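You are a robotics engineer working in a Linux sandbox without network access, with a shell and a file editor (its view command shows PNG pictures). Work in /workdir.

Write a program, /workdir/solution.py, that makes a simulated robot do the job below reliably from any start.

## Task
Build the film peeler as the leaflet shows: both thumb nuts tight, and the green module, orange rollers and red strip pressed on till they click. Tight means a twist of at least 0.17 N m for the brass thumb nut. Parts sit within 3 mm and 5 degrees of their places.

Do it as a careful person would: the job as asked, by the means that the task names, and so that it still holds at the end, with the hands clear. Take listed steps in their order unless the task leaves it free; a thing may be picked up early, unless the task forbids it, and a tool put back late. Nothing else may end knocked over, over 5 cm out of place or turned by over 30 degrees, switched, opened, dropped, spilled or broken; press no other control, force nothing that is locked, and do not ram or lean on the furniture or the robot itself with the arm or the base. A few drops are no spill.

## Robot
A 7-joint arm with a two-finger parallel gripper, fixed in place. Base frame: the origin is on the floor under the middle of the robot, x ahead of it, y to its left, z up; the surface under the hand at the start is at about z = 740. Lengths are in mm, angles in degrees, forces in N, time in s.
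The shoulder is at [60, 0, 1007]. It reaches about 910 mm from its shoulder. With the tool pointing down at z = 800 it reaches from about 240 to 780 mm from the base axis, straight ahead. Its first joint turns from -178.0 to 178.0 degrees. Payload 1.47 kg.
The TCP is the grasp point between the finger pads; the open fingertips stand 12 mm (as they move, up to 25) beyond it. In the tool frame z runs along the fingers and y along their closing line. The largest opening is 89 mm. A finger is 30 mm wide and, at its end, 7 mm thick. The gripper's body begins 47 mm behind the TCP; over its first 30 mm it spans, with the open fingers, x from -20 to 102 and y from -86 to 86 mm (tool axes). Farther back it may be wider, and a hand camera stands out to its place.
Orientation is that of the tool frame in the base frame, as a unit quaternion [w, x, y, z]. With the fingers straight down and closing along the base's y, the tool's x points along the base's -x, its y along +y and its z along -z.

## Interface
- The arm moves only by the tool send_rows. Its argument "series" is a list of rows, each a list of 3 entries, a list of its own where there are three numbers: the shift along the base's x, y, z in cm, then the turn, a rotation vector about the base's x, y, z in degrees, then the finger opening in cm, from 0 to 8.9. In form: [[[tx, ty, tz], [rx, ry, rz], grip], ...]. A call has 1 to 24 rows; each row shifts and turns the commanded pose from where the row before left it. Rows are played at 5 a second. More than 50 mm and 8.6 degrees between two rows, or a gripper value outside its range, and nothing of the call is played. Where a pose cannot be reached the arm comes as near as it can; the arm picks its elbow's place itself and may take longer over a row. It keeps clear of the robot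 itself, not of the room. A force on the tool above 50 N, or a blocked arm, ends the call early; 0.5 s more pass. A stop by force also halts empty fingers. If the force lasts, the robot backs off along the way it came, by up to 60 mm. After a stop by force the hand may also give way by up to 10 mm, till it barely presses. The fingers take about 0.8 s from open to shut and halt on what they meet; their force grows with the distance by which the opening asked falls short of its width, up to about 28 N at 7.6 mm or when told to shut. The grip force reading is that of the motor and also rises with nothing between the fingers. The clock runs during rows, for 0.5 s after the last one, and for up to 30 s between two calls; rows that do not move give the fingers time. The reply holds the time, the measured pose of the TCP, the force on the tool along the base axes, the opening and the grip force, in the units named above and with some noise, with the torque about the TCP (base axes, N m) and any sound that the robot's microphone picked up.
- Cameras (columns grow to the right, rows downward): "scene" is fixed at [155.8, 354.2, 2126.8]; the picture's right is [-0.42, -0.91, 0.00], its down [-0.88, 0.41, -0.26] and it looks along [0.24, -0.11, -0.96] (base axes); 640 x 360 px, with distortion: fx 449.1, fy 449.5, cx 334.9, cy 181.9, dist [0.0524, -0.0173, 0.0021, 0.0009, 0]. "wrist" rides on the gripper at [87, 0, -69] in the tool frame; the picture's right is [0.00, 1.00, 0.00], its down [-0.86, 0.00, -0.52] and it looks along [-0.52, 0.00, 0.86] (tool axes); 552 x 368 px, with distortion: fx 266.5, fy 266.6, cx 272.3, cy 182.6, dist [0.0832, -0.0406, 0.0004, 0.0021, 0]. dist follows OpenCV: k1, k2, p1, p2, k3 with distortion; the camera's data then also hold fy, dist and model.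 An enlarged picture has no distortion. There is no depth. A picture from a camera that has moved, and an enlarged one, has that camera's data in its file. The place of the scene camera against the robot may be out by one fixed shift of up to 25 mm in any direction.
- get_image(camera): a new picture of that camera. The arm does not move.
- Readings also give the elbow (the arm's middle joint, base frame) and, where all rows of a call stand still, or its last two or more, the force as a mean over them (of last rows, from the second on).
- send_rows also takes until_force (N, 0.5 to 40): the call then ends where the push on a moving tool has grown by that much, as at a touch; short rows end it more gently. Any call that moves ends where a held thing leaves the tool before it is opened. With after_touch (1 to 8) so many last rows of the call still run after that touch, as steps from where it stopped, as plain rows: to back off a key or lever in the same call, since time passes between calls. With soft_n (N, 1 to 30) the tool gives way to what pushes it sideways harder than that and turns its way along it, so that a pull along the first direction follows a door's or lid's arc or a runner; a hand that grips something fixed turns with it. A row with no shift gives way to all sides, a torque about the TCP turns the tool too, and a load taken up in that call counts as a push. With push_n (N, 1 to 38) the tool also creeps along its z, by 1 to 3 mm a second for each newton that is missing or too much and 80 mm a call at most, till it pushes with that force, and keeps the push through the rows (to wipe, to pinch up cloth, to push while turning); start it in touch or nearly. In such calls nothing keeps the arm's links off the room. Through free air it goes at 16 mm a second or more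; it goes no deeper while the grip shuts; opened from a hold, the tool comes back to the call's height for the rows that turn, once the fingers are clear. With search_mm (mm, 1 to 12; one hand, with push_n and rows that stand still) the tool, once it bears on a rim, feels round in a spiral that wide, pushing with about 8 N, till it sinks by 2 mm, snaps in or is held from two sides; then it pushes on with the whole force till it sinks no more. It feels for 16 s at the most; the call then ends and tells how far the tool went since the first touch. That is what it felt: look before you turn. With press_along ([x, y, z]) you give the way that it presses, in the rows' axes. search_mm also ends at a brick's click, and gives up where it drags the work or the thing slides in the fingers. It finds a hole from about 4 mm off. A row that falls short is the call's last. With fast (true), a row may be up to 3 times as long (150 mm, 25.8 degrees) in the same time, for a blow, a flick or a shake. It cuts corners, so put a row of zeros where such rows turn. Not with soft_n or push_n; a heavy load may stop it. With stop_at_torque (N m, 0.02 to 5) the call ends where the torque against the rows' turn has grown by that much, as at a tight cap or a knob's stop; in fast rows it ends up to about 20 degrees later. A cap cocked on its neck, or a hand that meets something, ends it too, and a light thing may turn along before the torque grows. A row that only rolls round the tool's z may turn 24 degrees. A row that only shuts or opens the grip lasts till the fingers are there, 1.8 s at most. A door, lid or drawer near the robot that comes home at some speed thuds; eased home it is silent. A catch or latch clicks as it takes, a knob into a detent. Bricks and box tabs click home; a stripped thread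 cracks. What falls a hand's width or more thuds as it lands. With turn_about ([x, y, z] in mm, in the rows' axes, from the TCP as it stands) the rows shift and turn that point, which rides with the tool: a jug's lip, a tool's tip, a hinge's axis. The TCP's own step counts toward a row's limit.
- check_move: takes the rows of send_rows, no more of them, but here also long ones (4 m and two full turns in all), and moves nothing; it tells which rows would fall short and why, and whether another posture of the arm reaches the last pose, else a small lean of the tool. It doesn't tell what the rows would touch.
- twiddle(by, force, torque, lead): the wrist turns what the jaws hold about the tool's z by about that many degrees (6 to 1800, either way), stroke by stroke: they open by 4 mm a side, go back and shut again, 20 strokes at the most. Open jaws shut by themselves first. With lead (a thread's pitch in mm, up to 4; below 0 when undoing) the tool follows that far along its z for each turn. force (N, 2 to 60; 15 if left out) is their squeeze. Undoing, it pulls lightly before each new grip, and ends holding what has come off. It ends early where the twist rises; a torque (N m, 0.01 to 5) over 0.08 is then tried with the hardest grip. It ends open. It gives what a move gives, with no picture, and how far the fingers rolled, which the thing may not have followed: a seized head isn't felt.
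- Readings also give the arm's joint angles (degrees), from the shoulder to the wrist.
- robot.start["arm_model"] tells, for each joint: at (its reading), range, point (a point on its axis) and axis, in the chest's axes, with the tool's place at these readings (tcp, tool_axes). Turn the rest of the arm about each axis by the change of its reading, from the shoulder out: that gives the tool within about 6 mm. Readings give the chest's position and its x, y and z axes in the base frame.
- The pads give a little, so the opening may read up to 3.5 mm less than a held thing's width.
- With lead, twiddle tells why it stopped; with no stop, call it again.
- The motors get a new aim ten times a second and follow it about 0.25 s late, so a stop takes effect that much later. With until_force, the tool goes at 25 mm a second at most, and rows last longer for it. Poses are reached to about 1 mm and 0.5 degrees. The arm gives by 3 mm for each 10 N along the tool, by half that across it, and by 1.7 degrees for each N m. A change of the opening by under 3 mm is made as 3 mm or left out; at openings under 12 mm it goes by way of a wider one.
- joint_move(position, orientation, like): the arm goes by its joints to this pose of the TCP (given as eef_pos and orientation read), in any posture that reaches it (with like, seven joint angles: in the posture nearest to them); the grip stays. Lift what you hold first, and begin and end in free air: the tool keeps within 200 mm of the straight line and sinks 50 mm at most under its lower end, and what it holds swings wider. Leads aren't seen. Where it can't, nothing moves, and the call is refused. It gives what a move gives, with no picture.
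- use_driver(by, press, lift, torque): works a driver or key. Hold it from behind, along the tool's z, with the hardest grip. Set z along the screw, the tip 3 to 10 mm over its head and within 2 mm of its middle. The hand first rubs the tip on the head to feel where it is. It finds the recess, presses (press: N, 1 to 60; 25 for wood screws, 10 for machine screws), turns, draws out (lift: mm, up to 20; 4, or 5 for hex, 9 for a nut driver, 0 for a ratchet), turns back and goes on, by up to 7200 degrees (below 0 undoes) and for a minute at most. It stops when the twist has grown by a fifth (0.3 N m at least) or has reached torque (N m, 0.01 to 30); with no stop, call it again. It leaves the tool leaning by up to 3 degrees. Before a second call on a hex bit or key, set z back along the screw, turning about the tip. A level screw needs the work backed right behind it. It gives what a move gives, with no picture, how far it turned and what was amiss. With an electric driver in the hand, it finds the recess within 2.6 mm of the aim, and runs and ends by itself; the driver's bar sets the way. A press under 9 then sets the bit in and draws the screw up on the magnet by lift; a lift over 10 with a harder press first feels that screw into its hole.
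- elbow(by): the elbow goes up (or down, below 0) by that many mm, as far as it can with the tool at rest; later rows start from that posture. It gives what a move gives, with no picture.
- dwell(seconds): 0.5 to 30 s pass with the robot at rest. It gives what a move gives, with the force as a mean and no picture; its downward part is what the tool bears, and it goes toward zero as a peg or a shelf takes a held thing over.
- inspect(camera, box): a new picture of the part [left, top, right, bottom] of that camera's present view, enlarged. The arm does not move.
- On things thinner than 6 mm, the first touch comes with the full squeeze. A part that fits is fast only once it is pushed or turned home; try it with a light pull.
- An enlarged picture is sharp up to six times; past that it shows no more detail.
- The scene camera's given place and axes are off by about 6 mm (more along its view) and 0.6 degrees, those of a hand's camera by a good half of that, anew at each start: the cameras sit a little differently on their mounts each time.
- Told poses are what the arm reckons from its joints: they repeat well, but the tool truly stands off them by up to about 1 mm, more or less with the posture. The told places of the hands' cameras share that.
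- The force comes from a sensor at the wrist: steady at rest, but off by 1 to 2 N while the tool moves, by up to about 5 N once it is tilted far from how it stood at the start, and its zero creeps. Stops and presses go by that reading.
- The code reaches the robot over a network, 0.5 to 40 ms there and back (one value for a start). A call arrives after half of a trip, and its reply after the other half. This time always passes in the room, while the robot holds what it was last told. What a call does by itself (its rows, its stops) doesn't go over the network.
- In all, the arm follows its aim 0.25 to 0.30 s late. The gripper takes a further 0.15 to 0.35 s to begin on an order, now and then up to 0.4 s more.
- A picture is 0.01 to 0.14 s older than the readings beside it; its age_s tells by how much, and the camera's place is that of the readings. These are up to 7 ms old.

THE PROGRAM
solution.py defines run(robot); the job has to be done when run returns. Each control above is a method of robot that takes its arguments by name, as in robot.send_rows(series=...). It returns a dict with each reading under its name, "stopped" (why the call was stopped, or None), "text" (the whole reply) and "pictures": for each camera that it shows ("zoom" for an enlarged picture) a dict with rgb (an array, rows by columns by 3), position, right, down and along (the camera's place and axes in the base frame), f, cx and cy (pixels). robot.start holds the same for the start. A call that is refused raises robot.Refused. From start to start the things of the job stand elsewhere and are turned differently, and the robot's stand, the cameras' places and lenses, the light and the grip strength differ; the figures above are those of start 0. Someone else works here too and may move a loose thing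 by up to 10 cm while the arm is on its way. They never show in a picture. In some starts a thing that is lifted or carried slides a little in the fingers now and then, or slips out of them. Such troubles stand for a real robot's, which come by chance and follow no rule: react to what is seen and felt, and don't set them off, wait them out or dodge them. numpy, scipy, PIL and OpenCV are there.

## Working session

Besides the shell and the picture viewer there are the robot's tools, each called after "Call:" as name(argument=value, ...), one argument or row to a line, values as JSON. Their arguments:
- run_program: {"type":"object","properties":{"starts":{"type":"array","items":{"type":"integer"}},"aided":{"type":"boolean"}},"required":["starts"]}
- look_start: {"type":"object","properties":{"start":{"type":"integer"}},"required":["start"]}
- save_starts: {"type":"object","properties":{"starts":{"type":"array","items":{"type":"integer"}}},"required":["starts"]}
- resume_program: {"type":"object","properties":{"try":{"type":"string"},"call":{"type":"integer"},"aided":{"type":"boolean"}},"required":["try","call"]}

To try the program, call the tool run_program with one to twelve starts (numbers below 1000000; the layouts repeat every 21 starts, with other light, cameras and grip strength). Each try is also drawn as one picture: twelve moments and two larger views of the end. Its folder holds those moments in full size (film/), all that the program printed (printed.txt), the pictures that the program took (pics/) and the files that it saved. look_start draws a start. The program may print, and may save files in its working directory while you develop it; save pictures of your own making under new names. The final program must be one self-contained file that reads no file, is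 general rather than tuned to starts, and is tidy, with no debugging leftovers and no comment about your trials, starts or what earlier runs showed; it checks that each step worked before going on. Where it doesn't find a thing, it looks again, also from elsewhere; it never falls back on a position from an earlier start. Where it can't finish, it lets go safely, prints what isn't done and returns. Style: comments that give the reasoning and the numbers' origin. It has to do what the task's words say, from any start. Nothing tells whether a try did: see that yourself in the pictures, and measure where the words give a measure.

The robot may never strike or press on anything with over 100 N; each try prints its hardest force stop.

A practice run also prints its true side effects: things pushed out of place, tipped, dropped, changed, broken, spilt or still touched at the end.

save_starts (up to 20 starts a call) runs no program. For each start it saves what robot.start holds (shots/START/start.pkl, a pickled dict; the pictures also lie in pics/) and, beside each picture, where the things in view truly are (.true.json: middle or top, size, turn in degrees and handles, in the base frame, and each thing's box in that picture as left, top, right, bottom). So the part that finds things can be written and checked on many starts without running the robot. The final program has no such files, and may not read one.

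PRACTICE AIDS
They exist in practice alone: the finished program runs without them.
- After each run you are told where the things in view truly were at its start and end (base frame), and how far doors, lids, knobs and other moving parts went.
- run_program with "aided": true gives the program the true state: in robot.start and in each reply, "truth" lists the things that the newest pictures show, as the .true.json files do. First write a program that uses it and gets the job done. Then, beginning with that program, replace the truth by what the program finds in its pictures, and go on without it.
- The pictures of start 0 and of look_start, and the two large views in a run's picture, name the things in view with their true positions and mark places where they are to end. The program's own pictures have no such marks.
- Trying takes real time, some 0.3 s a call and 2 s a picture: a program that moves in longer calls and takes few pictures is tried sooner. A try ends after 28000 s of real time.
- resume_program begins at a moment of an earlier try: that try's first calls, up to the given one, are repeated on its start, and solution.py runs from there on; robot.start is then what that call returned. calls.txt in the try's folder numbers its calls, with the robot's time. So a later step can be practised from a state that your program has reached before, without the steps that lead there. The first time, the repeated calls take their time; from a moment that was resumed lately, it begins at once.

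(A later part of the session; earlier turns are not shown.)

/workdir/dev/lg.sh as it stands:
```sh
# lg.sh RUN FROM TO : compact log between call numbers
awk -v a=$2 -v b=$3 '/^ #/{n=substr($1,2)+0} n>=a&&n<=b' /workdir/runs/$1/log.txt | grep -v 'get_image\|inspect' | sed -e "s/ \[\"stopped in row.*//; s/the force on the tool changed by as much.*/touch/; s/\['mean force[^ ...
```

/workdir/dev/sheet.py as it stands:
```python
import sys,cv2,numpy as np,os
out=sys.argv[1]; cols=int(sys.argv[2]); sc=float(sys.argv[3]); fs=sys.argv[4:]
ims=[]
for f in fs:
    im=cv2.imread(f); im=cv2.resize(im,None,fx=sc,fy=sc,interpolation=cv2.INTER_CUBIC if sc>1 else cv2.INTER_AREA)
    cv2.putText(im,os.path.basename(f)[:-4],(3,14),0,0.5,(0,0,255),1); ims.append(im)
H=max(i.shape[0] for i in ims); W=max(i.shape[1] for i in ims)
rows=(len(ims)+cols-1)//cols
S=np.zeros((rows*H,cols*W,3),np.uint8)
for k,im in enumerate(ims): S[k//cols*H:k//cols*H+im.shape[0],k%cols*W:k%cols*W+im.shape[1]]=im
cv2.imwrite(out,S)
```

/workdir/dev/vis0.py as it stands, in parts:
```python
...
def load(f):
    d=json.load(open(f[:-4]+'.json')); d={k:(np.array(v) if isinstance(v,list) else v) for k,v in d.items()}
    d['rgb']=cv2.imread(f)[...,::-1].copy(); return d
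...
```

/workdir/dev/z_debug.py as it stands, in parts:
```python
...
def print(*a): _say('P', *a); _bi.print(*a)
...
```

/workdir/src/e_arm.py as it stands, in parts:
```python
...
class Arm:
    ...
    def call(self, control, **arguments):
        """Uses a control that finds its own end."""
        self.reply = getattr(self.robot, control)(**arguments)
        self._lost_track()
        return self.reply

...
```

```bash
cd /workdir; sh dev/lg.sh 012_start1 192 196 200; echo ....; sh dev/lg.sh 012_start6 232 300 200; cat runs/012_start1/printed.txt | tail -30 | cut -c1-300
```

```text
 #192 send2 t290  [648.1, -110.6, 777.7] F [-0.1, -0.5, 0.6] g 18.1 j [-51, 53, 53, 93, -48, 59, 28]  
INSERT ('servo', array([ 18.35, -26.9 ,   0.  ]))
 #193 send5 t292  [648.6, -110.2, 868.1] F [-0.3, -0.1, 0.1] g 18.1 j [-54, 46, 59, 90, -42, 68, 24]  
 #194 send19 t295  [524.2, 184.6, 868.0] F [-0.4, 0.1, 0.4] g 0.0 j [-43, 34, 72, 117, -39, 58, 50] STOP row 17: the held thing left the tool 
P the arm was stopped: stopped in row 17: the held thing left the tool; the commanded pose is now the measured one
RECOVER 
 #196 send2 t297  [523.8, 184.5, 867.9] F [-0.3, -0.5, 0.4] g 5.9 j [-43, 34, 72, 117, -39, 58, 50]  
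....
  fit clamp bar [ 0.44 -0.46 -2.04 -2.65  1.45 -0.14] score 0.97
choose -> nut(323,444,741 y122 l0 s0.99) w24.6 at(0.0, 0.0) tilt0 roll2
 #234 send10 t400  [321.9, 443.4, 868.9] F [0.4, 0.0, 0.0] g 35.2 j [91, 18, -34, 114, 12, 51, -11]  
 #235 send1 t401  [322.0, 443.3, 868.8] F [0.5, 0.1, -0.1] g 35.2 j [91, 18, -34, 115, 12, 51, -11]  
  fit thumb nut [-0.26 -0.29  0.    0.    0.    0.  ] score 0.86
TAKE nut(323,444,741 y62 l0 s0.86) w24.6 at(0.0, 0.0) tilt0 roll2
 #238 send3 t403  [322.7, 443.6, 798.7] F [0.6, 0.1, 0.2] g 35.2 j [89, 26, -31, 117, 20, 42, -16]  
 #239 send8 t405 {uf: 3} [322.9, 443.7, 769.5] F [0.2, 0.1, 0.2] g 35.2 j [87, 29, -28, 117, 23, 38, -18]  
 #240 send2 t407  [322.9, 443.6, 769.4] F [0.2, -0.1, 0.3] g 24.4 j [87, 29, -28, 117, 23, 38, -18]  
INSERT ('thumb nut', array([-90. , -36.9,  32. ]))
 #241 send3 t408  [323.0, 443.8, 819.9] F [0.5, -0.1, 0.1] g 0.0 j [89, 23, -31, 117, 17, 44, -14] STOP row 3: the held thing left the tool 
P the arm was stopped: stopped in row 3: the held thing left the tool; the commanded pose is now the measured one
RECOVER 
 #243 send2 t410  [322.9, 443.8, 819.8] F [0.4, -0.1, 0.0] g 5.9 j [89, 23, -31, 117, 17, 44, -14]  
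 #244 send4 t411  [323.0, 443.3, 865.6] F [0.5, -0.2, 0.0] g 5.9 j [90, 18, -32, 115, 13, 50, -12]  
 #245 send5 t412  [323.6, 443.9, 952.4] F [0.6, 0.2, -0.2] g 88.9 j [90, 11, -33, 108, 7, 63, -7]  
 #246 send5 t414  [297.6, 400.3, 971.5] F [0.4, 0.0, 0.1] g 88.9 j [90, -18, -31, 142, -18, 30, 14]  
choose -> nut(355,433,741 y149 l0 s1.00) w24.6 at(0.0, 0.0) tilt0 roll4
 #248 send5 t416  [354.8, 433.8, 868.8] F [0.5, 0.2, -0.1] g 35.2 j [89, 20, -36, 112, 15, 52, -14]  
 #249 send1 t417  [354.2, 432.8, 868.6] F [0.5, 0.2, 0.1] g 35.2 j [89, 20, -36, 113, 15, 52, -14]  
  fit thumb nut [-0.42 -2.01 -0.    0.    0.    0.  ] score 0.52
TAKE nut(356,435,741 y149 l0 s0.52) w24.6 at(0.0, 0.0) tilt0 roll4
 #252 send3 t419  [356.2, 433.9, 798.9] F [0.4, 0.2, 0.1] g 35.2 j [87, 28, -33, 114, 22, 44, -19]  
 #253 send8 t421 {uf: 3} [356.2, 434.4, 768.4] F [0.5, -0.1, 0.1] g 35.2 j [85, 32, -30, 115, 24, 40, -20]  
 #254 send2 t423  [356.3, 434.3, 768.4] F [0.4, -0.2, 0.2] g 0.0 j [85, 32, -30, 115, 24, 40, -20]  
P the fingers shut to 0.0 mm on the thumb nut
RECOVER 
 #256 send2 t424  [356.3, 434.3, 768.4] F [0.5, -0.1, 0.0] g 5.9 j [85, 32, -30, 115, 24, 40, -20]  
 #257 send4 t426  [355.7, 434.1, 813.8] F [0.2, -0.1, 0.0] g 5.9 j [86, 26, -33, 114, 19, 45, -17]  
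 #258 send8 t428  [356.5, 434.8, 952.6] F [0.3, 0.1, -0.1] g 88.9 j [90, 14, -38, 105, 10, 64, -10]  
 #259 send5 t429  [327.6, 392.6, 972.1] F [0.5, -0.1, 0.0] g 88.9 j [92, -17, -36, 140, -19, 30, 14]  
choose -> nut(366,499,741 y146 l0 s0.89) w24.6 at(0.0, 0.0) tilt0 roll-2
 #261 send6 t432  [365.3, 498.8, 868.5] F [0.3, -0.1, 0.1] g 35.2 j [87, 32, -34, 96, 20, 59, -10]  
 #262 send1 t433  [365.4, 498.4, 868.8] F [0.3, -0.2, 0.1] g 35.2 j [87, 32, -34, 96, 20, 59, -10]  
  fit thumb nut [-0.28 -0.31  0.    0.    0.   -0.  ] score 0.86
TAKE nut(366,499,741 y56 l0 s0.86) w24.6 at(0.0, 0.0) tilt0 roll-2
 #265 send3 t435  [366.7, 498.6, 799.0] F [0.6, -0.1, 0.1] g 35.2 j [84, 38, -30, 98, 24, 50, -12]  
 #266 send8 t437 {uf: 3} [366.5, 498.9, 768.3] F [0.5, 0.2, 0.1] g 35.2 j [84, 41, -30, 98, 27, 47, -14]  
 #267 send2 t439  [366.4, 499.0, 768.4] F [0.4, 0.3, 0.3] g 24.4 j [84, 41, -30, 98, 27, 47, -14]  
INSERT ('thumb nut', array([-90. , -36.9,  32. ]))
 #268 send3 t440  [366.2, 497.9, 817.8] F [0.3, 0.0, -0.3] g 24.4 j [85, 36, -32, 98, 23, 52, -12]  
 #269 send11 t443  [507.7, 360.0, 834.5] F [0.2, 0.0, -0.4] g 24.4 j [77, 38, -46, 100, 32, 56, 17]  
 #270 send1 t443  [507.4, 360.3, 835.4] F [0.2, 0.0, -0.4] g 24.4 j [77, 38, -46, 100, 32, 56, 18]  
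  fit thumb nut [ 0.22 -0.26  0.    0.    0.   -0.  ] score 0.81
  fit base [ 0.28  0.47  0.11  0.    0.   -0.16] score 0.88
 #273 send1 t444  [508.2, 360.8, 830.4] F [0.2, -0.4, -0.3] g 24.4 j [77, 38, -46, 100, 32, 56, 18]  
 #274 send9 t447 {uf: 3} [507.6, 359.5, 822.1] F [0.3, -0.3, 0.0] g 24.4 j [76, 39, -45, 100, 33, 55, 17] STOP row 9: touch 
N    lowered 5.58
 #275 twid t512 {'by': 1800, 'force': 15, 'torque': 0.24, 'lead': 2.0} [506.3, 359.6, 820.6] F [0.5, -0.1, 0.1] g 37.6 j [65, 33, -30, 102, 21, 51, 175]  ['fingers rolled: 1050.0', 'strokes: 7']
N    twiddled 4.08
 #276 twid t574 {'by': 1800, 'force': 15, 'torque': 0.24, 'lead': 2.0} [506.5, 359.8, 819.3] F [0.4, 0.0, 0.3] g 37.6 j [65, 34, -31, 101, 21, 52, 175]  ['fingers rolled: 900.0', 'strokes: 6']
N    twiddled 2.78
 #277 twid t609 {'by': 1800, 'force': 15, 'torque': 0.24, 'lead': 2.0} [506.4, 359.8, 819.1] F [0.4, -0.1, 0.1] g 37.6 j [37, 30, 2, 102, -2, 49, 33] STOP the twist at the wrist rose to the torque ask
N    twiddled 2.59
N    home 2.59
 #278 send2 t610  [506.4, 359.8, 819.1] F [0.4, 0.0, 0.1] g 37.6 j [37, 30, 2, 102, -2, 49, 33]  
 #279 send4 t612  [506.1, 360.5, 864.4] F [0.6, -0.2, 0.3] g 37.6 j [37, 26, 2, 100, -2, 55, 32]  
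  fit thumb nut [ 0.09 -0.25 -0.48  0.62  0.92 -0.  ] score 0.72
choose -> nut(277,421,741 y55 l0 s0.92) w24.6 at(0.0, 0.0) tilt0 roll-7
 #282 send10 t614  [276.9, 421.6, 868.2] F [0.8, -0.2, 0.3] g 34.3 j [46, 9, 18, 124, -4, 48, 10]  
 #283 send1 t615  [276.9, 421.4, 868.1] F [0.8, -0.3, 0.3] g 34.3 j [46, 9, 18, 124, -4, 48, 10]  
  fit thumb nut [1.84 0.63 0.   0.   0.   0.  ] score 0.49
TAKE nut(278,423,741 y55 l0 s0.49) w24.6 at(0.0, 0.0) tilt0 roll-7
 #286 send3 t617  [277.2, 422.5, 798.1] F [0.5, -0.2, 0.1] g 34.3 j [46, 17, 16, 127, -8, 37, 13]  
 #287 send8 t619 {uf: 3} [277.1, 423.3, 769.0] F [0.6, -0.4, 0.2] g 34.3 j [47, 21, 15, 127, -10, 32, 15]  
 #288 send2 t620  [277.1, 423.3, 769.0] F [0.6, -0.3, 0.3] g 24.9 j [47, 21, 15, 127, -10, 32, 15]  
INSERT ('thumb nut', array([ 90. , -36.9,  32. ]))
 #289 send3 t622  [276.7, 422.8, 820.0] F [0.4, -0.2, -0.3] g 24.9 j [46, 14, 18, 127, -7, 40, 12]  
 #290 send18 t626  [510.0, 179.6, 835.5] F [0.5, 0.0, 0.0] g 24.9 j [24, 13, -2, 124, 1, 43, 20]  
 #291 send1 t626  [510.0, 179.8, 835.5] F [0.5, 0.0, 0.0] g 24.9 j [24, 13, -2, 124, 1, 43, 20]  
  fit thumb nut [-0.25  2.47  0.   -0.    0.    0.  ] score 0.38
  fit thumb nut [ 0.39  1.16 -2.66  5.12 -3.67  0.  ] score 0.58
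N    slid [ 0.39  1.16 -2.66]
  fit base [ 0.2  -0.93 -0.11 -0.    0.    0.26] score 0.87
 #294 send2 t628  [511.4, 177.6, 833.5] F [0.5, -0.1, -0.3] g 24.9 j [20, 16, -1, 120, 7, 48, 14]  
 #295 send9 t630 {uf: 3} [511.2, 177.3, 829.2] F [0.5, -0.1, 0.6] g 24.9 j [20, 16, -1, 120, 7, 48, 14] STOP row 9: touch 
N    lowered 9.47
 #296 twid t651 {'by': 1800, 'force': 15, 'torque': 0.24, 'lead': 2.0} [512.0, 177.8, 825.9] F [0.4, 0.1, 0.2] g 0.0 j [15, 16, 5, 121, 5, 46, -14] STOP the grip shut on nothing ['fingers rolled: 150.
N    twiddled 6.2
N    home 6.2
 #297 send2 t653  [512.0, 177.7, 825.9] F [0.4, 0.0, 0.2] g 34.8 j [15, 16, 5, 121, 5, 46, -14]  
 #298 send4 t654  [515.1, 174.5, 871.5] F [0.5, -0.3, 0.2] g 34.8 j [14, 12, 5, 118, 5, 53, -14]  
  fit thumb nut [-0.08  0.09 -3.55 -1.22 -0.12 -0.  ] score 0.25
choose -> roller(581,17,741 y153 l0 s0.87) w15 at(0.0, 0.0) tilt0 roll1
the arm was stopped: stopped in row 5: the held thing left the tool; the commanded pose is now the measured one
the arm was stopped: stopped in row 17: the held thing left the tool; the commanded pose is now the measured one
no servo that can be gripped is to be seen
not done: no servo that can be gripped is to be seen
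```

```bash
cd /workdir; python3 dev/sheet.py pics/s.png 3 0.8 runs/012_start6/fit_02{37,51,64,85}_nut.jpg runs/012_start6/fit_0293_nut.jpg runs/012_start6/fit_0272_nut.jpg; ls runs/012_start6/ | grep nut.jpg; sh dev/lg.sh 012_start3 232 372 170 | grep -n "nut\|P " | head -40
```

```text
fit_0237_nut.jpg
fit_0251_nut.jpg
fit_0264_nut.jpg
fit_0272_nut.jpg
fit_0281_nut.jpg
fit_0285_nut.jpg
fit_0293_nut.jpg
fit_0300_nut.jpg
1:  fit thumb nut [-0.27 -0.28  0.    0.    0.    0.  ] score 0.89
2:TAKE nut(591,438,742 y39 l0 s0.89) w24.6 at(0.0, 0.0) tilt0 roll-1
6:INSERT ('thumb nut', array([-90. , -36.9,  32. ]))
10:  fit thumb nut [0.61 0.01 0.   0.   0.   0.  ] score 0.78
13: #242 send8 t340 {uf: 3} [561.6, 260.0, 829.8] F [-0.5, -0.4, 0.3] g 23.9 j [20, 27, 8, 104, -5, 49, 32] STOP row 7: touch 
19: #245 twid t511 {'by': 1800, 'force': 15, 'torque': 0.24, 'lead': 2.0} [561.1, 260.2, 821.5] F [0.2, -0.1, 0.2] g 37.7 j [23, 28, 5, 104, -4, 48, 7] STOP the twist at the
24:  fit thumb nut [ 0.31 -0.07 -0.34  0.74 -0.24 -0.  ] score 0.79
25:choose -> nut(708,550,742 y121 l0 s0.96) w24.6 at(0.0, 0.0) tilt40 roll5
28:  fit thumb nut [-0.37 -0.02  0.    0.    0.   -0.  ] score 0.88
29:TAKE nut(707,550,742 y90 l0 s0.88) w24.6 at(0.0, 0.0) tilt40 roll4
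33:P the fingers shut to 0.0 mm on the thumb nut
57:choose -> nut(548,295,742 y93 l0 s0.78) w24.6 at(0.0, 0.0) tilt0 roll62
60:  fit thumb nut [-3.24 -2.92  0.    0.    0.    0.  ] score 0.00
79:choose -> nut(548,294,742 y108 l0 s0.77) w24.6 at(0.0, 0.0) tilt0 roll62
82:  fit thumb nut [-3.07 -2.42  0.    0.    0.    0.  ] score 0.00
101:choose -> nut(550,294,742 y89 l0 s0.71) w24.6 at(0.0, 0.0) tilt0 roll58
104:  fit thumb nut [-2.36 -1.37  0.    0.    0.    0.  ] score 0.05
```

View /workdir/pics/s.png

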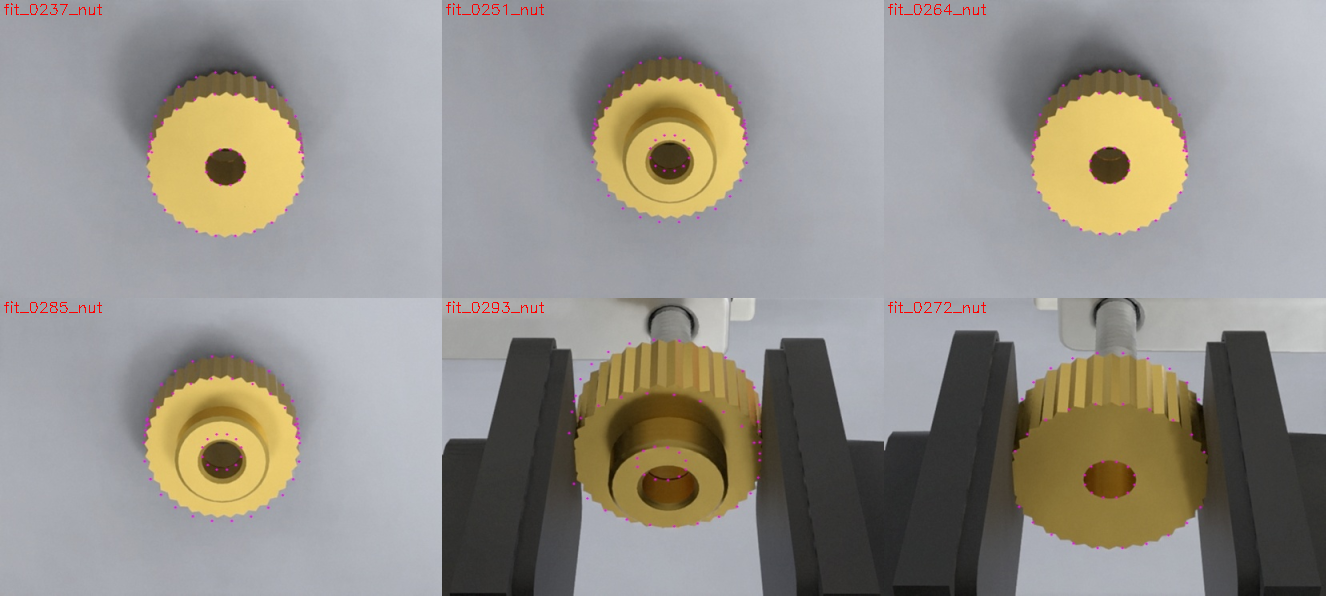

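```bash
cd /workdir; sh dev/lg.sh 012_start3 216 262 190; ls runs/012_start3/pics | awk -F_ '$1>245 && $1<270' | grep png
```

```text
 #216 send1 t308  [660.5, 465.3, 861.2] F [-0.2, 0.0, 0.1] g 35.1 j [33, 46, 7, 79, -18, 25, 18]  
  fit thumb nut [-0.29  0.2   0.    0.    0.    0.  ] score 0.72
TAKE nut(703,491,742 y121 l0 s0.72) w24.6 at(0.0, 0.0) tilt30 roll-6
 #219 send3 t309  [689.7, 484.1, 799.5] F [-0.4, 0.1, 0.8] g 35.1 j [34, 60, 6, 64, -17, 26, 18]  
 #220 send8 t311 {uf: 3} [702.5, 492.2, 774.4] F [-0.3, -0.1, 0.2] g 35.1 j [35, 68, 6, 55, -17, 28, 17]  
 #221 send2 t313  [702.4, 492.3, 774.4] F [-0.4, 0.2, 0.2] g 23.9 j [35, 68, 6, 55, -17, 28, 17]  
SET_DOWN ['nut(590,439,742 y130 l0 s1.00)']
 #222 send3 t314  [701.8, 492.0, 824.6] F [-0.3, 0.1, -0.5] g 23.9 j [34, 62, 7, 57, -16, 32, 16]  
 #223 send7 t316  [589.7, 438.8, 824.1] F [-0.4, 0.0, -0.2] g 23.9 j [29, 38, 10, 102, -22, 12, 17]  
 #224 send3 t317  [590.0, 439.1, 782.4] F [-0.3, -0.3, -0.3] g 23.9 j [31, 42, 7, 101, -24, 7, 19]  
 #225 send10 t320 {uf: 2} [590.3, 439.1, 773.7] F [0.0, 0.1, 0.6] g 23.9 j [32, 44, 6, 101, -24, 6, 19] STOP row 10: touch 
 #226 send2 t321  [590.3, 439.2, 773.7] F [-0.2, 0.1, 0.4] g 39.3 j [32, 44, 6, 101, -24, 6, 19]  
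 #227 send4 t323  [572.2, 425.5, 813.0] F [0.0, -0.1, 0.1] g 39.3 j [30, 35, 8, 108, -24, 7, 19]  
choose -> nut(590,439,742 y130 l0 s1.00) w24.6 at(0.0, 0.0) tilt0 roll0
 #228 send1 t324  [572.4, 425.3, 820.5] F [-0.2, -0.1, 0.0] g 35.1 j [29, 34, 9, 108, -23, 8, 18]  
 #229 send6 t326  [589.9, 438.6, 871.3] F [0.1, -0.3, 0.0] g 35.1 j [31, 53, 17, 56, -14, 73, 6]  
 #230 send1 t326  [589.7, 438.8, 870.8] F [0.1, 0.1, 0.2] g 35.1 j [31, 53, 17, 56, -14, 73, 6]  
  fit thumb nut [-0.27 -0.28  0.    0.    0.    0.  ] score 0.89
TAKE nut(591,438,742 y39 l0 s0.89) w24.6 at(0.0, 0.0) tilt0 roll-1
 #233 send3 t328  [591.6, 438.2, 800.3] F [-0.5, -0.1, 0.3] g 35.1 j [31, 57, 16, 60, -14, 65, 7]  
 #234 send8 t331 {uf: 3} [591.8, 438.6, 771.4] F [0.0, -0.1, 0.3] g 35.1 j [31, 59, 15, 61, -14, 62, 7]  
 #235 send2 t332  [591.7, 438.7, 771.6] F [-0.3, 0.3, 0.7] g 23.9 j [31, 59, 15, 61, -14, 62, 7]  
INSERT ('thumb nut', array([-90. , -36.9,  32. ]))
 #236 send3 t333  [591.3, 439.3, 822.4] F [-0.1, -0.3, -0.3] g 23.9 j [31, 55, 16, 59, -14, 67, 7]  
 #237 send10 t336  [563.0, 259.0, 838.9] F [0.1, 0.1, -0.2] g 23.9 j [20, 26, 9, 104, -5, 50, 31]  
 #238 send1 t337  [563.1, 259.5, 838.8] F [0.0, -0.1, -0.2] g 23.9 j [20, 27, 9, 104, -5, 50, 31]  
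  fit thumb nut [0.61 0.01 0.   0.   0.   0.  ] score 0.78
  fit base [-0.02 -1.43  0.18 -0.   -0.   -0.13] score 0.93
 #241 send1 t338  [561.6, 259.9, 833.2] F [-0.1, -0.1, -0.1] g 23.9 j [20, 27, 9, 104, -5, 49, 32]  
 #242 send8 t340 {uf: 3} [561.6, 260.0, 829.8] F [-0.5, -0.4, 0.3] g 23.9 j [20, 27, 8, 104, -5, 49, 32] STOP row 7: touch 
N    lowered 10.06
 #243 twid t403 {'by': 1800, 'force': 15, 'torque': 0.24, 'lead': 2.0} [562.0, 260.8, 825.6] F [-0.1, -0.1, 0.2] g 37.7 j [56, 32, -33, 103, 22, 51, 175]  ['fingers rolled: 1060.0', 'strokes
N    twiddled 5.86
 #244 twid t465 {'by': 1800, 'force': 15, 'torque': 0.24, 'lead': 2.0} [561.2, 260.1, 822.9] F [0.1, -0.1, 0.2] g 37.7 j [55, 32, -32, 104, 22, 51, 175]  ['fingers rolled: 900.0', 'strokes: 
N    twiddled 3.17
 #245 twid t511 {'by': 1800, 'force': 15, 'torque': 0.24, 'lead': 2.0} [561.1, 260.2, 821.5] F [0.2, -0.1, 0.2] g 37.7 j [23, 28, 5, 104, -4, 48, 7] STOP the twist at the wrist rose to the t
N    twiddled 1.77
N    home 1.77
 #246 send2 t512  [561.1, 260.2, 821.5] F [0.2, -0.3, 0.1] g 37.7 j [23, 28, 5, 104, -4, 48, 7]  
 #247 send4 t513  [561.2, 260.6, 866.8] F [0.2, -0.3, 0.1] g 37.7 j [23, 24, 5, 102, -3, 54, 6]  
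  fit thumb nut [ 0.31 -0.07 -0.34  0.74 -0.24 -0.  ] score 0.79
choose -> nut(708,550,742 y121 l0 s0.96) w24.6 at(0.0, 0.0) tilt40 roll5
 #250 send10 t516  [659.5, 501.4, 850.4] F [-0.1, -0.3, 0.3] g 34.3 j [30, 50, 12, 82, -11, 10, -1]  
 #251 send1 t517  [659.6, 501.0, 850.5] F [0.0, -0.3, 0.0] g 34.3 j [30, 50, 12, 82, -11, 10, -1]  
  fit thumb nut [-0.37 -0.02  0.    0.    0.   -0.  ] score 0.88
TAKE nut(707,550,742 y90 l0 s0.88) w24.6 at(0.0, 0.0) tilt40 roll4
 #254 send3 t518  [690.4, 532.8, 795.9] F [-0.2, 0.0, 0.2] g 34.3 j [34, 66, 10, 61, -11, 14, -1]  
 #255 send8 t521 {uf: 3} [704.7, 547.3, 773.8] F [-0.3, -0.2, 0.3] g 34.3 j [35, 76, 10, 45, -10, 19, -2]  
 #256 send2 t522  [704.0, 547.1, 773.2] F [-0.3, -0.1, 0.2] g 0.0 j [35, 76, 10, 46, -10, 19, -2]  
P the fingers shut to 0.0 mm on the thumb nut
RECOVER 
 #258 send2 t524  [704.0, 547.1, 773.2] F [-0.2, -0.1, 0.2] g 6.0 j [35, 76, 10, 46, -10, 19, -2]  
 #259 send4 t525  [683.6, 526.3, 808.4] F [0.2, -0.3, 0.3] g 6.0 j [33, 62, 10, 66, -11, 12, 0]  
 #260 send9 t527  [683.6, 526.7, 960.8] F [0.0, -0.2, 0.1] g 88.9 j [32, 49, 12, 64, -9, 28, -1]  
 #261 send4 t529  [645.1, 493.9, 974.4] F [0.1, 0.0, 0.3] g 88.9 j [34, 44, 10, 61, -9, 50, 4]  
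246_zoom.png
250_wrist.png
251_zoom.png
265_wrist.png
266_zoom.png
```

```bash
cd /workdir; ls runs/012_start3/pics/*.png | wc -l; ls runs/012_start3/pics | grep png | tr '\n' ' ' | cut -c1-2200; echo; sed -n '250,262p' runs/012_start3/calls.txt | cut -c1-200
```

```text
145
000_scene.png 000_wrist.png 003_wrist.png 006_wrist.png 007_zoom.png 009_wrist.png 010_zoom.png 013_wrist.png 014_zoom.png 016_wrist.png 017_zoom.png 020_wrist.png 021_zoom.png 023_wrist.png 024_zoom.png 033_wrist.png 036_wrist.png 038_wrist.png 041_wrist.png 043_wrist.png 046_wrist.png 048_wrist.png 052_wrist.png 053_zoom.png 062_wrist.png 063_zoom.png 070_wrist.png 071_zoom.png 076_wrist.png 077_zoom.png 086_wrist.png 087_zoom.png 094_wrist.png 095_zoom.png 098_wrist.png 099_zoom.png 108_wrist.png 109_zoom.png 116_wrist.png 117_zoom.png 122_wrist.png 123_zoom.png 133_wrist.png 134_zoom.png 140_wrist.png 141_zoom.png 147_wrist.png 148_zoom.png 156_wrist.png 157_zoom.png 164_wrist.png 165_zoom.png 170_wrist.png 171_zoom.png 188_wrist.png 189_zoom.png 197_wrist.png 198_zoom.png 205_wrist.png 206_zoom.png 212_wrist.png 213_zoom.png 227_wrist.png 228_zoom.png 238_wrist.png 239_zoom.png 245_wrist.png 246_zoom.png 250_wrist.png 251_zoom.png 265_wrist.png 266_zoom.png 273_wrist.png 274_zoom.png 285_wrist.png 286_zoom.png 289_wrist.png 290_zoom.png 294_wrist.png 299_wrist.png 302_wrist.png 304_wrist.png 307_wrist.png 309_wrist.png 311_wrist.png 313_wrist.png 315_wrist.png 318_wrist.png 320_wrist.png 322_wrist.png 324_wrist.png 326_wrist.png 329_wrist.png 331_wrist.png 334_wrist.png 335_zoom.png 338_wrist.png 340_wrist.png 342_wrist.png 344_wrist.png 346_wrist.png 349_wrist.png 351_wrist.png 354_wrist.png 356_wrist.png 358_wrist.png 360_wrist.png 362_wrist.png 364_wrist.png 366_wrist.png 369_wrist.png 370_zoom.png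 374_wrist.png 376_wrist.png 378_wrist.png 380_wrist.png 382_wrist.png 384_wrist.png 386_wrist.png 389_wrist.png 391_wrist.png 394_wrist.png 396_wrist.png 398_wrist.png 400_wrist.png 402_wrist.png 405_wrist.png 406_zoom.png 409_wrist.png 411_wrist.png 413_wrist.png 415_wrist.png 418_wrist.png 420_wrist.png 422_wrist.png 425_wrist.png 426_zoom.png 430_wrist.png 435_wrist.png 438_wrist.png 439_zoom.png 443_wrist.png 449_wrist.png 452_wrist.png 453_zoom.png 

250 516.0 s send_rows
251 516.8 s send_rows
252 516.8 s get_image
253 516.9 s inspect
254 518.4 s send_rows
255 520.6 s send_rows
256 522.1 s send_rows
257 522.1 s get_image
258 523.5 s send_rows
259 524.9 s send_rows
260 527.3 s send_rows
261 528.8 s send_rows
262 528.8 s get_image
```

```bash
cd /workdir; cat > dev/pc.py <<'E'
"pc.py RUN call... -> picture files of these calls"
import sys,glob,os
def table(run):
    fs=sorted(glob.glob(f'/workdir/runs/{run}/pics/*.png'),key=lambda f:int(os.path.basename(f).split('_')[0]))[2:]
    ns=[int(l.split()[0]) for l in open(f'/workdir/runs/{run}/calls.txt') if l.split()[-1] in('get_image','inspect')]
    return dict(zip(ns,fs))
if __name__=='__main__':
    t=table(sys.argv[1]); print(' '.join(t[int(n)] for n in sys.argv[2:]))
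E
python3 dev/sheet.py pics/s.png 2 1 $(python3 dev/pc.py 012_start3 252 257 262) $(python3 dev/pc.py 012_start6 255)
```

```text
(no output)
```

View /workdir/pics/s.png

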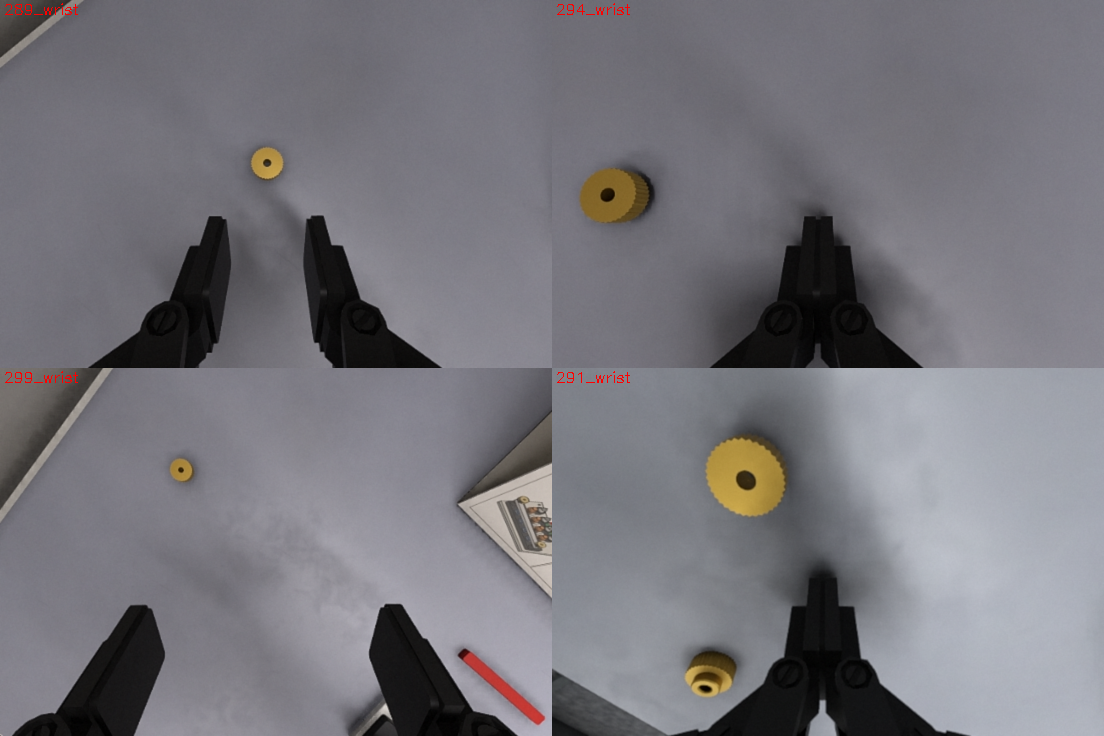

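```bash
cd /workdir; for r in 011_start0 012_start{1,2,3,4,5,6}; do echo "== $r"; awk '/^INSERT/{if(s)print s; s=$2" "$3; gsub(/[(\x27,]|array.*/,"",s); s=sprintf("%-14s",s)} /^N/{s=s" "substr($2,1,4)":"$3$4$5$6} /^P/{s=s" !"$2$3$4} /fit base/{if(s){x=$0; sub(/.*\[/,"",x); split(x,a," "); s=s" b("a[1]","a[2]","a[3]")"}} /push_n/{x=$0; if(match(x,/the tool went[^.]*\.[0-9] mm[^.]*\.[0-9] mm/)) s=s" <"substr(x,RSTART+13,RLENGTH-13)">"} END{print s}' runs/$r/log.txt | cut -c1-210; done; grep push_n runs/012_start2/log.txt | cut -c100-520 | head -8
```

```text
== 011_start0
green module   b(-0.17,0.28,0.49) !loweredTrue7.6 !pushed-0.41[-0.1, !seen[0.22
frame          b(0.41,-0.18,-0.34) !loweredTrue1.23 !seen[-0.440.26
servo          b(-0.02,-0.1,0.02) !loweredTrue1.01 !seen[0.221.73
servo          b(-0.07,-0.18,-0.19) !loweredTrue1.46 !seen[0.221.33
servo          b(-0.09,0.29,0.21) !loweredTrue1.82 !seen[0.082.03
servo          b(0.29,0.12,-0.25) !loweredTrue1.42 !seen[0.1.51
clamp bar      b(-0.26,-0.11,0.2) !loweredTrue7.91 !searched6.91[-3.1, !seen[-1.140.11
thumb nut      b(-0.11,-0.44,-0.03) !loweredTrue11.73 !twiddled9.23 !twiddled8.23 !twiddled6.23 !twiddled6.12 !twiddled6.02 !twiddled6.02 !seen[0.21
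thumb nut      b(0.06,0.79,-0.05) !loweredTrue11.58 !twiddled9.19 !twiddled6.29 !twiddled5.28 !twiddled5.09 !twiddled5.09 !twiddled4.99 !seen[-0.5-0.04
pinch roller   b(-0.28,-0.98,0.15) !loweredTrue24.08 !searched-2.02[-0.6, !seen[0.29
pinch roller   b(0.21,0.,-0.04) !loweredTrue23.35 !searched-1.95[-0.3, !seen[-0.21-0.44
pinch roller   b(-0.42,0.3,0.1) !loweredTrue23.96 !searched-1.94[-0.5, !seen[0.22
pinch roller   b(0.27,0.21,-0.27) !loweredTrue25.61 !searched-1.59[-0.2, !seen[0.32
orange roller  b(0.16,-0.42,0.12) !loweredTrue4.74 !pushed0.5[-0.7, !seen[0.220.79
orange roller  b(0.02,-0.02,-0.06) !loweredTrue1.77 !pushed1.6[-1.3, !seen[-0.041.32 !notdone:the
== 012_start1
green module   b(0.39,-0.23,0.55) lowe:7.06 sear:-0.54 home:-0.54
frame          !thearmwas
frame          b(0.51,-0.15,-0.28) lowe:-0.01 home:-0.01
servo          b(0.06,-0.29,-0.05) lowe:10.35 sear:-0.24 home:-0.24
servo          b(-0.25,0.19,0.16) lowe:9.85 sear:-0.64 home:-0.64
servo          !thearmwas !noservothat !notdone:no
== 012_start2
green module   b(0.15,-0.03,-0.01) lowe:7.41 sear:-0.3 home:-0.3
frame          b(-0.43,0.3,0.05) lowe:0.04 home:0.04
servo          b(0.32,-0.17,-0.01) lowe:0.15 home:0.15
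servo          b(-0.15,-0.03,0.21) lowe:12.72 sear:2.24 sear:2.04 slid:[-1.85-6.04-6.06] b(-0.2,-0.27,-0.03) lowe:-2.38 home:-2.38
servo          b(-0.03,-0.1,-0.15) lowe:9.98 sear:-0.02 home:-0.02
servo          b(0.23,-0.07,0.1) lowe:9.7 sear:-0.4 home:-0.4 !noclampbar !notdone:no
== 012_start3
green module   b(-0.24,0.57,0.) lowe:6.76 sear:-0.05 home:-0.05
frame          b(1.,-0.3,0.03) lowe:-0.02 home:-0.02
servo          b(-0.57,-0.31,0.29) lowe:-0.39 home:-0.39
servo          b(0.18,0.33,-0.01) lowe:-0.07 home:-0.07
servo          b(-0.06,0.4,-0.1) lowe:-0.46 home:-0.46
servo          b(-0.11,0.15,-0.34) lowe:-0.42 home:-0.42
clamp bar      b(-0.43,-0.19,0.46) lowe:-0.1 home:-0.1
thumb nut      b(-0.02,-1.43,0.18) lowe:10.06 twid:5.86 twid:3.17 twid:1.77 home:1.77 !thefingersshut !thefingersshut !thefingersshut !thefingersshut !notdone:the
== 012_start4
green module   b(0.03,0.6,0.09) lowe:7.5 sear:-0.7 home:-0.7
frame          b(0.13,-0.12,-0.18) lowe:0.17 home:0.17
servo          b(0.09,0.16,-0.27) lowe:0.36 home:0.36
servo          b(-0.09,-0.42,-0.22) lowe:0.79 home:0.79
servo          b(-0.04,0.27,0.42) lowe:0.06 home:0.06
servo          b(0.07,0.2,0.17) lowe:-0.13 home:-0.13 !noclampbar !notdone:no
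== 012_start5
green module   b(0.05,0.31,-0.19) lowe:6.62 sear:-0.18 home:-0.18
frame          b(0.37,0.09,0.17) lowe:0.26 home:0.26
servo          b(0.01,-0.51,0.12) lowe:0.04 home:0.04
servo          b(0.08,0.49,-0.01) lowe:-0.33 home:-0.33
servo          b(-0.09,0.18,-0.12) lowe:0.06 home:0.06
servo          b(-0.03,0.43,-0.23) lowe:0.19 home:0.19
clamp bar      b(0.11,-1.02,0.16) lowe:19.46 sear:-0.24 home:-0.24
thumb nut      b(-0.14,-0.41,0.3) lowe:4.97 twid:2.37 twid:-1.13 twid:-1.84 home:-1.84
thumb nut      b(0.13,1.25,-0.27) lowe:5.62 twid:2.82 twid:1.42 twid:0.62 home:0.62
pinch roller   b(-0.63,-1.25,0.37) lowe:25.79 sear:-0.01 home:-0.01
pinch roller   slid:[0.150.161.02] b(-0.08,0.43,-0.04) lowe:26.67 sear:0.62 home:0.62
pinch roller   b(0.05,0.24,-0.17) lowe:0.29 home:0.29
pinch roller   slid:[0.410.1.06] b(0.2,0.39,-0.31) lowe:27.27 sear:1.2 home:1.2
orange roller  b(-0.15,-1.19,-0.11) lowe:12.19 sear:1.31 home:0.32
orange roller  b(-0.17,0.4,0.31) lowe:0.96 home:-0.14
orange roller  b(0.12,0.07,-0.2) lowe:4.13 sear:1.27 home:-0.13
orange roller  b(0.03,0.2,-0.07) lowe:3.91 sear:1.33 home:0.14
red strip      b(0.,-0.19,0.01) lowe:4.07 sear:0.48 home:-0.63
== 012_start6
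green module   b(0.17,0.1,-0.25) lowe:7.93 sear:0.23 home:0.23
frame          slid:[2.472.38-2.13] b(0.14,-0.13,-0.34) lowe:45.05 sear:5.05 sear:4.71 slid:[-2.09-2.16-3.72] b(-0.28,-1.6,0.47) lowe:0.26 home:0.26
servo          b(0.16,0.1,-0.) lowe:0.07 home:0.07
servo          b(0.07,-0.45,-0.2) lowe:10.74 sear:0.34 home:0.34
servo          b(-0.09,0.26,0.05) lowe:10.48 sear:0.68 home:0.68
servo          b(0.17,-0.25,0.24) lowe:9.92 sear:-0.28 home:-0.28
clamp bar      b(-0.62,0.06,0.15) lowe:0.63 home:0.63
thumb nut      !thearmwas !thefingersshut
thumb nut      b(0.28,0.47,0.11) lowe:5.58 twid:4.08 twid:2.78 twid:2.59 home:2.59
thumb nut      slid:[0.391.16-2.66] b(0.2,-0.93,-0.11) lowe:9.47 twid:6.2 home:6.2
pinch roller   slid:[0.32-0.432.47] b(-0.31,0.98,-0.14) lowe:27.46 sear:1.66 home:1.66
pinch roller   b(0.17,-0.22,-0.07) lowe:26.84 sear:0.23 home:0.23
pinch roller   b(0.13,-0.1,0.08) lowe:27.35 sear:-0.06 home:-0.06
pinch roller   b(-0.06,-0.44,0.12) lowe:25.38 sear:0.18 home:0.18
orange roller  b(0.13,0.62,-0.03) lowe:0.8 home:-0.5
orange roller  b(-0.25,-0.04,-0.21) lowe:1.27 home:-0.01
orange roller  b(0.01,-0.51,0.07) lowe:4.07 sear:1.2 home:0.23 !noorangeroller !notdone:no
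5, 38, 32, 102, -27, 48, 39] STOP row 6: it sank and bears again, or is held from two sides ['the tool went since the first touch: [0.0, 0.1, -6.1]', 'heard: snap']
, 27, 35, 117, -23, 42, 44]  ['the tool went since the first touch: [-0.5, -0.9, 0.0]']
4, 27, 33, 116, -22, 43, 43]  ['the tool went since the first touch: [0.2, 1.8, -0.1]']
4, 24, 29, 121, -18, 40, 39]  ['the tool went since the first touch: [-1.4, 0.2, 0.1]']
3, 20, 23, 124, -13, 38, 29]  ['the tool went since the first touch: [-0.4, -1.1, 0.0]']
```

```bash
cd /workdir; nproc; free -g | head -2; for s in 1 2 3 4 5 6; do echo $s $(grep "^real" runs/012_start$s/log.txt) $(tail -1 runs/012_start$s/calls.txt) $(stat -c %y runs/012_start$s/fit_0006_base.jpg | cut -c12-19) $(stat -c %y runs/012_start$s/log.txt | cut -c12-19); done; python3 - <<'E'
import json,glob,numpy as np
for s in range(20):
    T={}
    for f in glob.glob(f'/workdir/shots/{s}/**/*.true.json',recursive=True):
        d=json.load(open(f)); d=d if isinstance(d,list) else d.get('things',d)
        for t in d:
            c=t.get('centre') or t.get('top'); T[(t['name'],round(c[0]),round(c[1]))]=t
    o=[]
    for (n,x,y),t in T.items():
        if n in('clamp bar','servo frame','red keeper strip','green driver module','peeler base') or 'leaf' in n:
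            b=np.degrees(np.arctan2(y,x-60)); o.append('%s(%d,%d) r%d a%d'%(n.split()[-1][:3],x,y,np.hypot(x-60,y),(t['yaw']-b+90)%180-90))
    print(s,'; '.join(sorted(o)))
E
```

```text
2
               total        used        free      shared  buff/cache   available
Mem:               3           0           3           0           0           3
1 real 434 cpu 44 230 350.6 s get_image 13:50:53
2 real 568 cpu 31 210 361.4 s get_image 13:43:30 13:52:49
3 real 1119 cpu 69 412 748.5 s send_rows 13:43:28 14:01:58
4 real 364 cpu 33 207 288.9 s get_image 13:43:46 13:49:41
5 real 1969 cpu 43 493 1083.0 s send_rows 13:43:27 14:16:08
6 real 1550 cpu 44 487 935.3 s get_image 13:43:29 14:09:09
0 bar(629,497) r755 a64; fra(422,535) r645 a-4
1 bar(368,546) r626 a19; fra(686,520) r813 a-36
2 bar(707,496) r815 a51; fra(339,451) r530 a-77
3 bar(657,457) r751 a54; fra(492,389) r581 a47
4 bar(772,468) r852 a-58; fra(507,416) r610 a39
5 bar(541,460) r665 a-51; fra(391,352) r483 a-55
6 bar(591,659) r846 a37; fra(515,527) r696 a42
7 bar(594,432) r686 a47; fra(369,422) r523 a-51
8 bar(536,554) r730 a-84; fra(410,342) r489 a-44
9 bar(705,431) r775 a58; fra(597,496) r731 a62
10 bar(559,106) r510 a60; fra(694,281) r693 a-83
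11 bar(458,208) r449 a-47; fra(783,344) r800 a-18
12 bar(750,389) r792 a-32; fra(482,319) r529 a-46
13 bar(513,396) r601 a69; fra(709,422) r774 a9
14 bar(667,409) r731 a-6; fra(446,402) r557 a87
15 bar(447,609) r721 a-9; fra(470,395) r569 a-53
16 bar(620,195) r592 a66; fra(735,118) r685 a59
17 bar(685,431) r759 a56; fra(579,572) r772 a34
18 bar(589,421) r676 a76; fra(374,421) r525 a26
19 bar(586,289) r600 a79; fra(703,363) r738 a51stat: cannot statx 'runs/012_start1/fit_0006_base.jpg': No such file or directory
```

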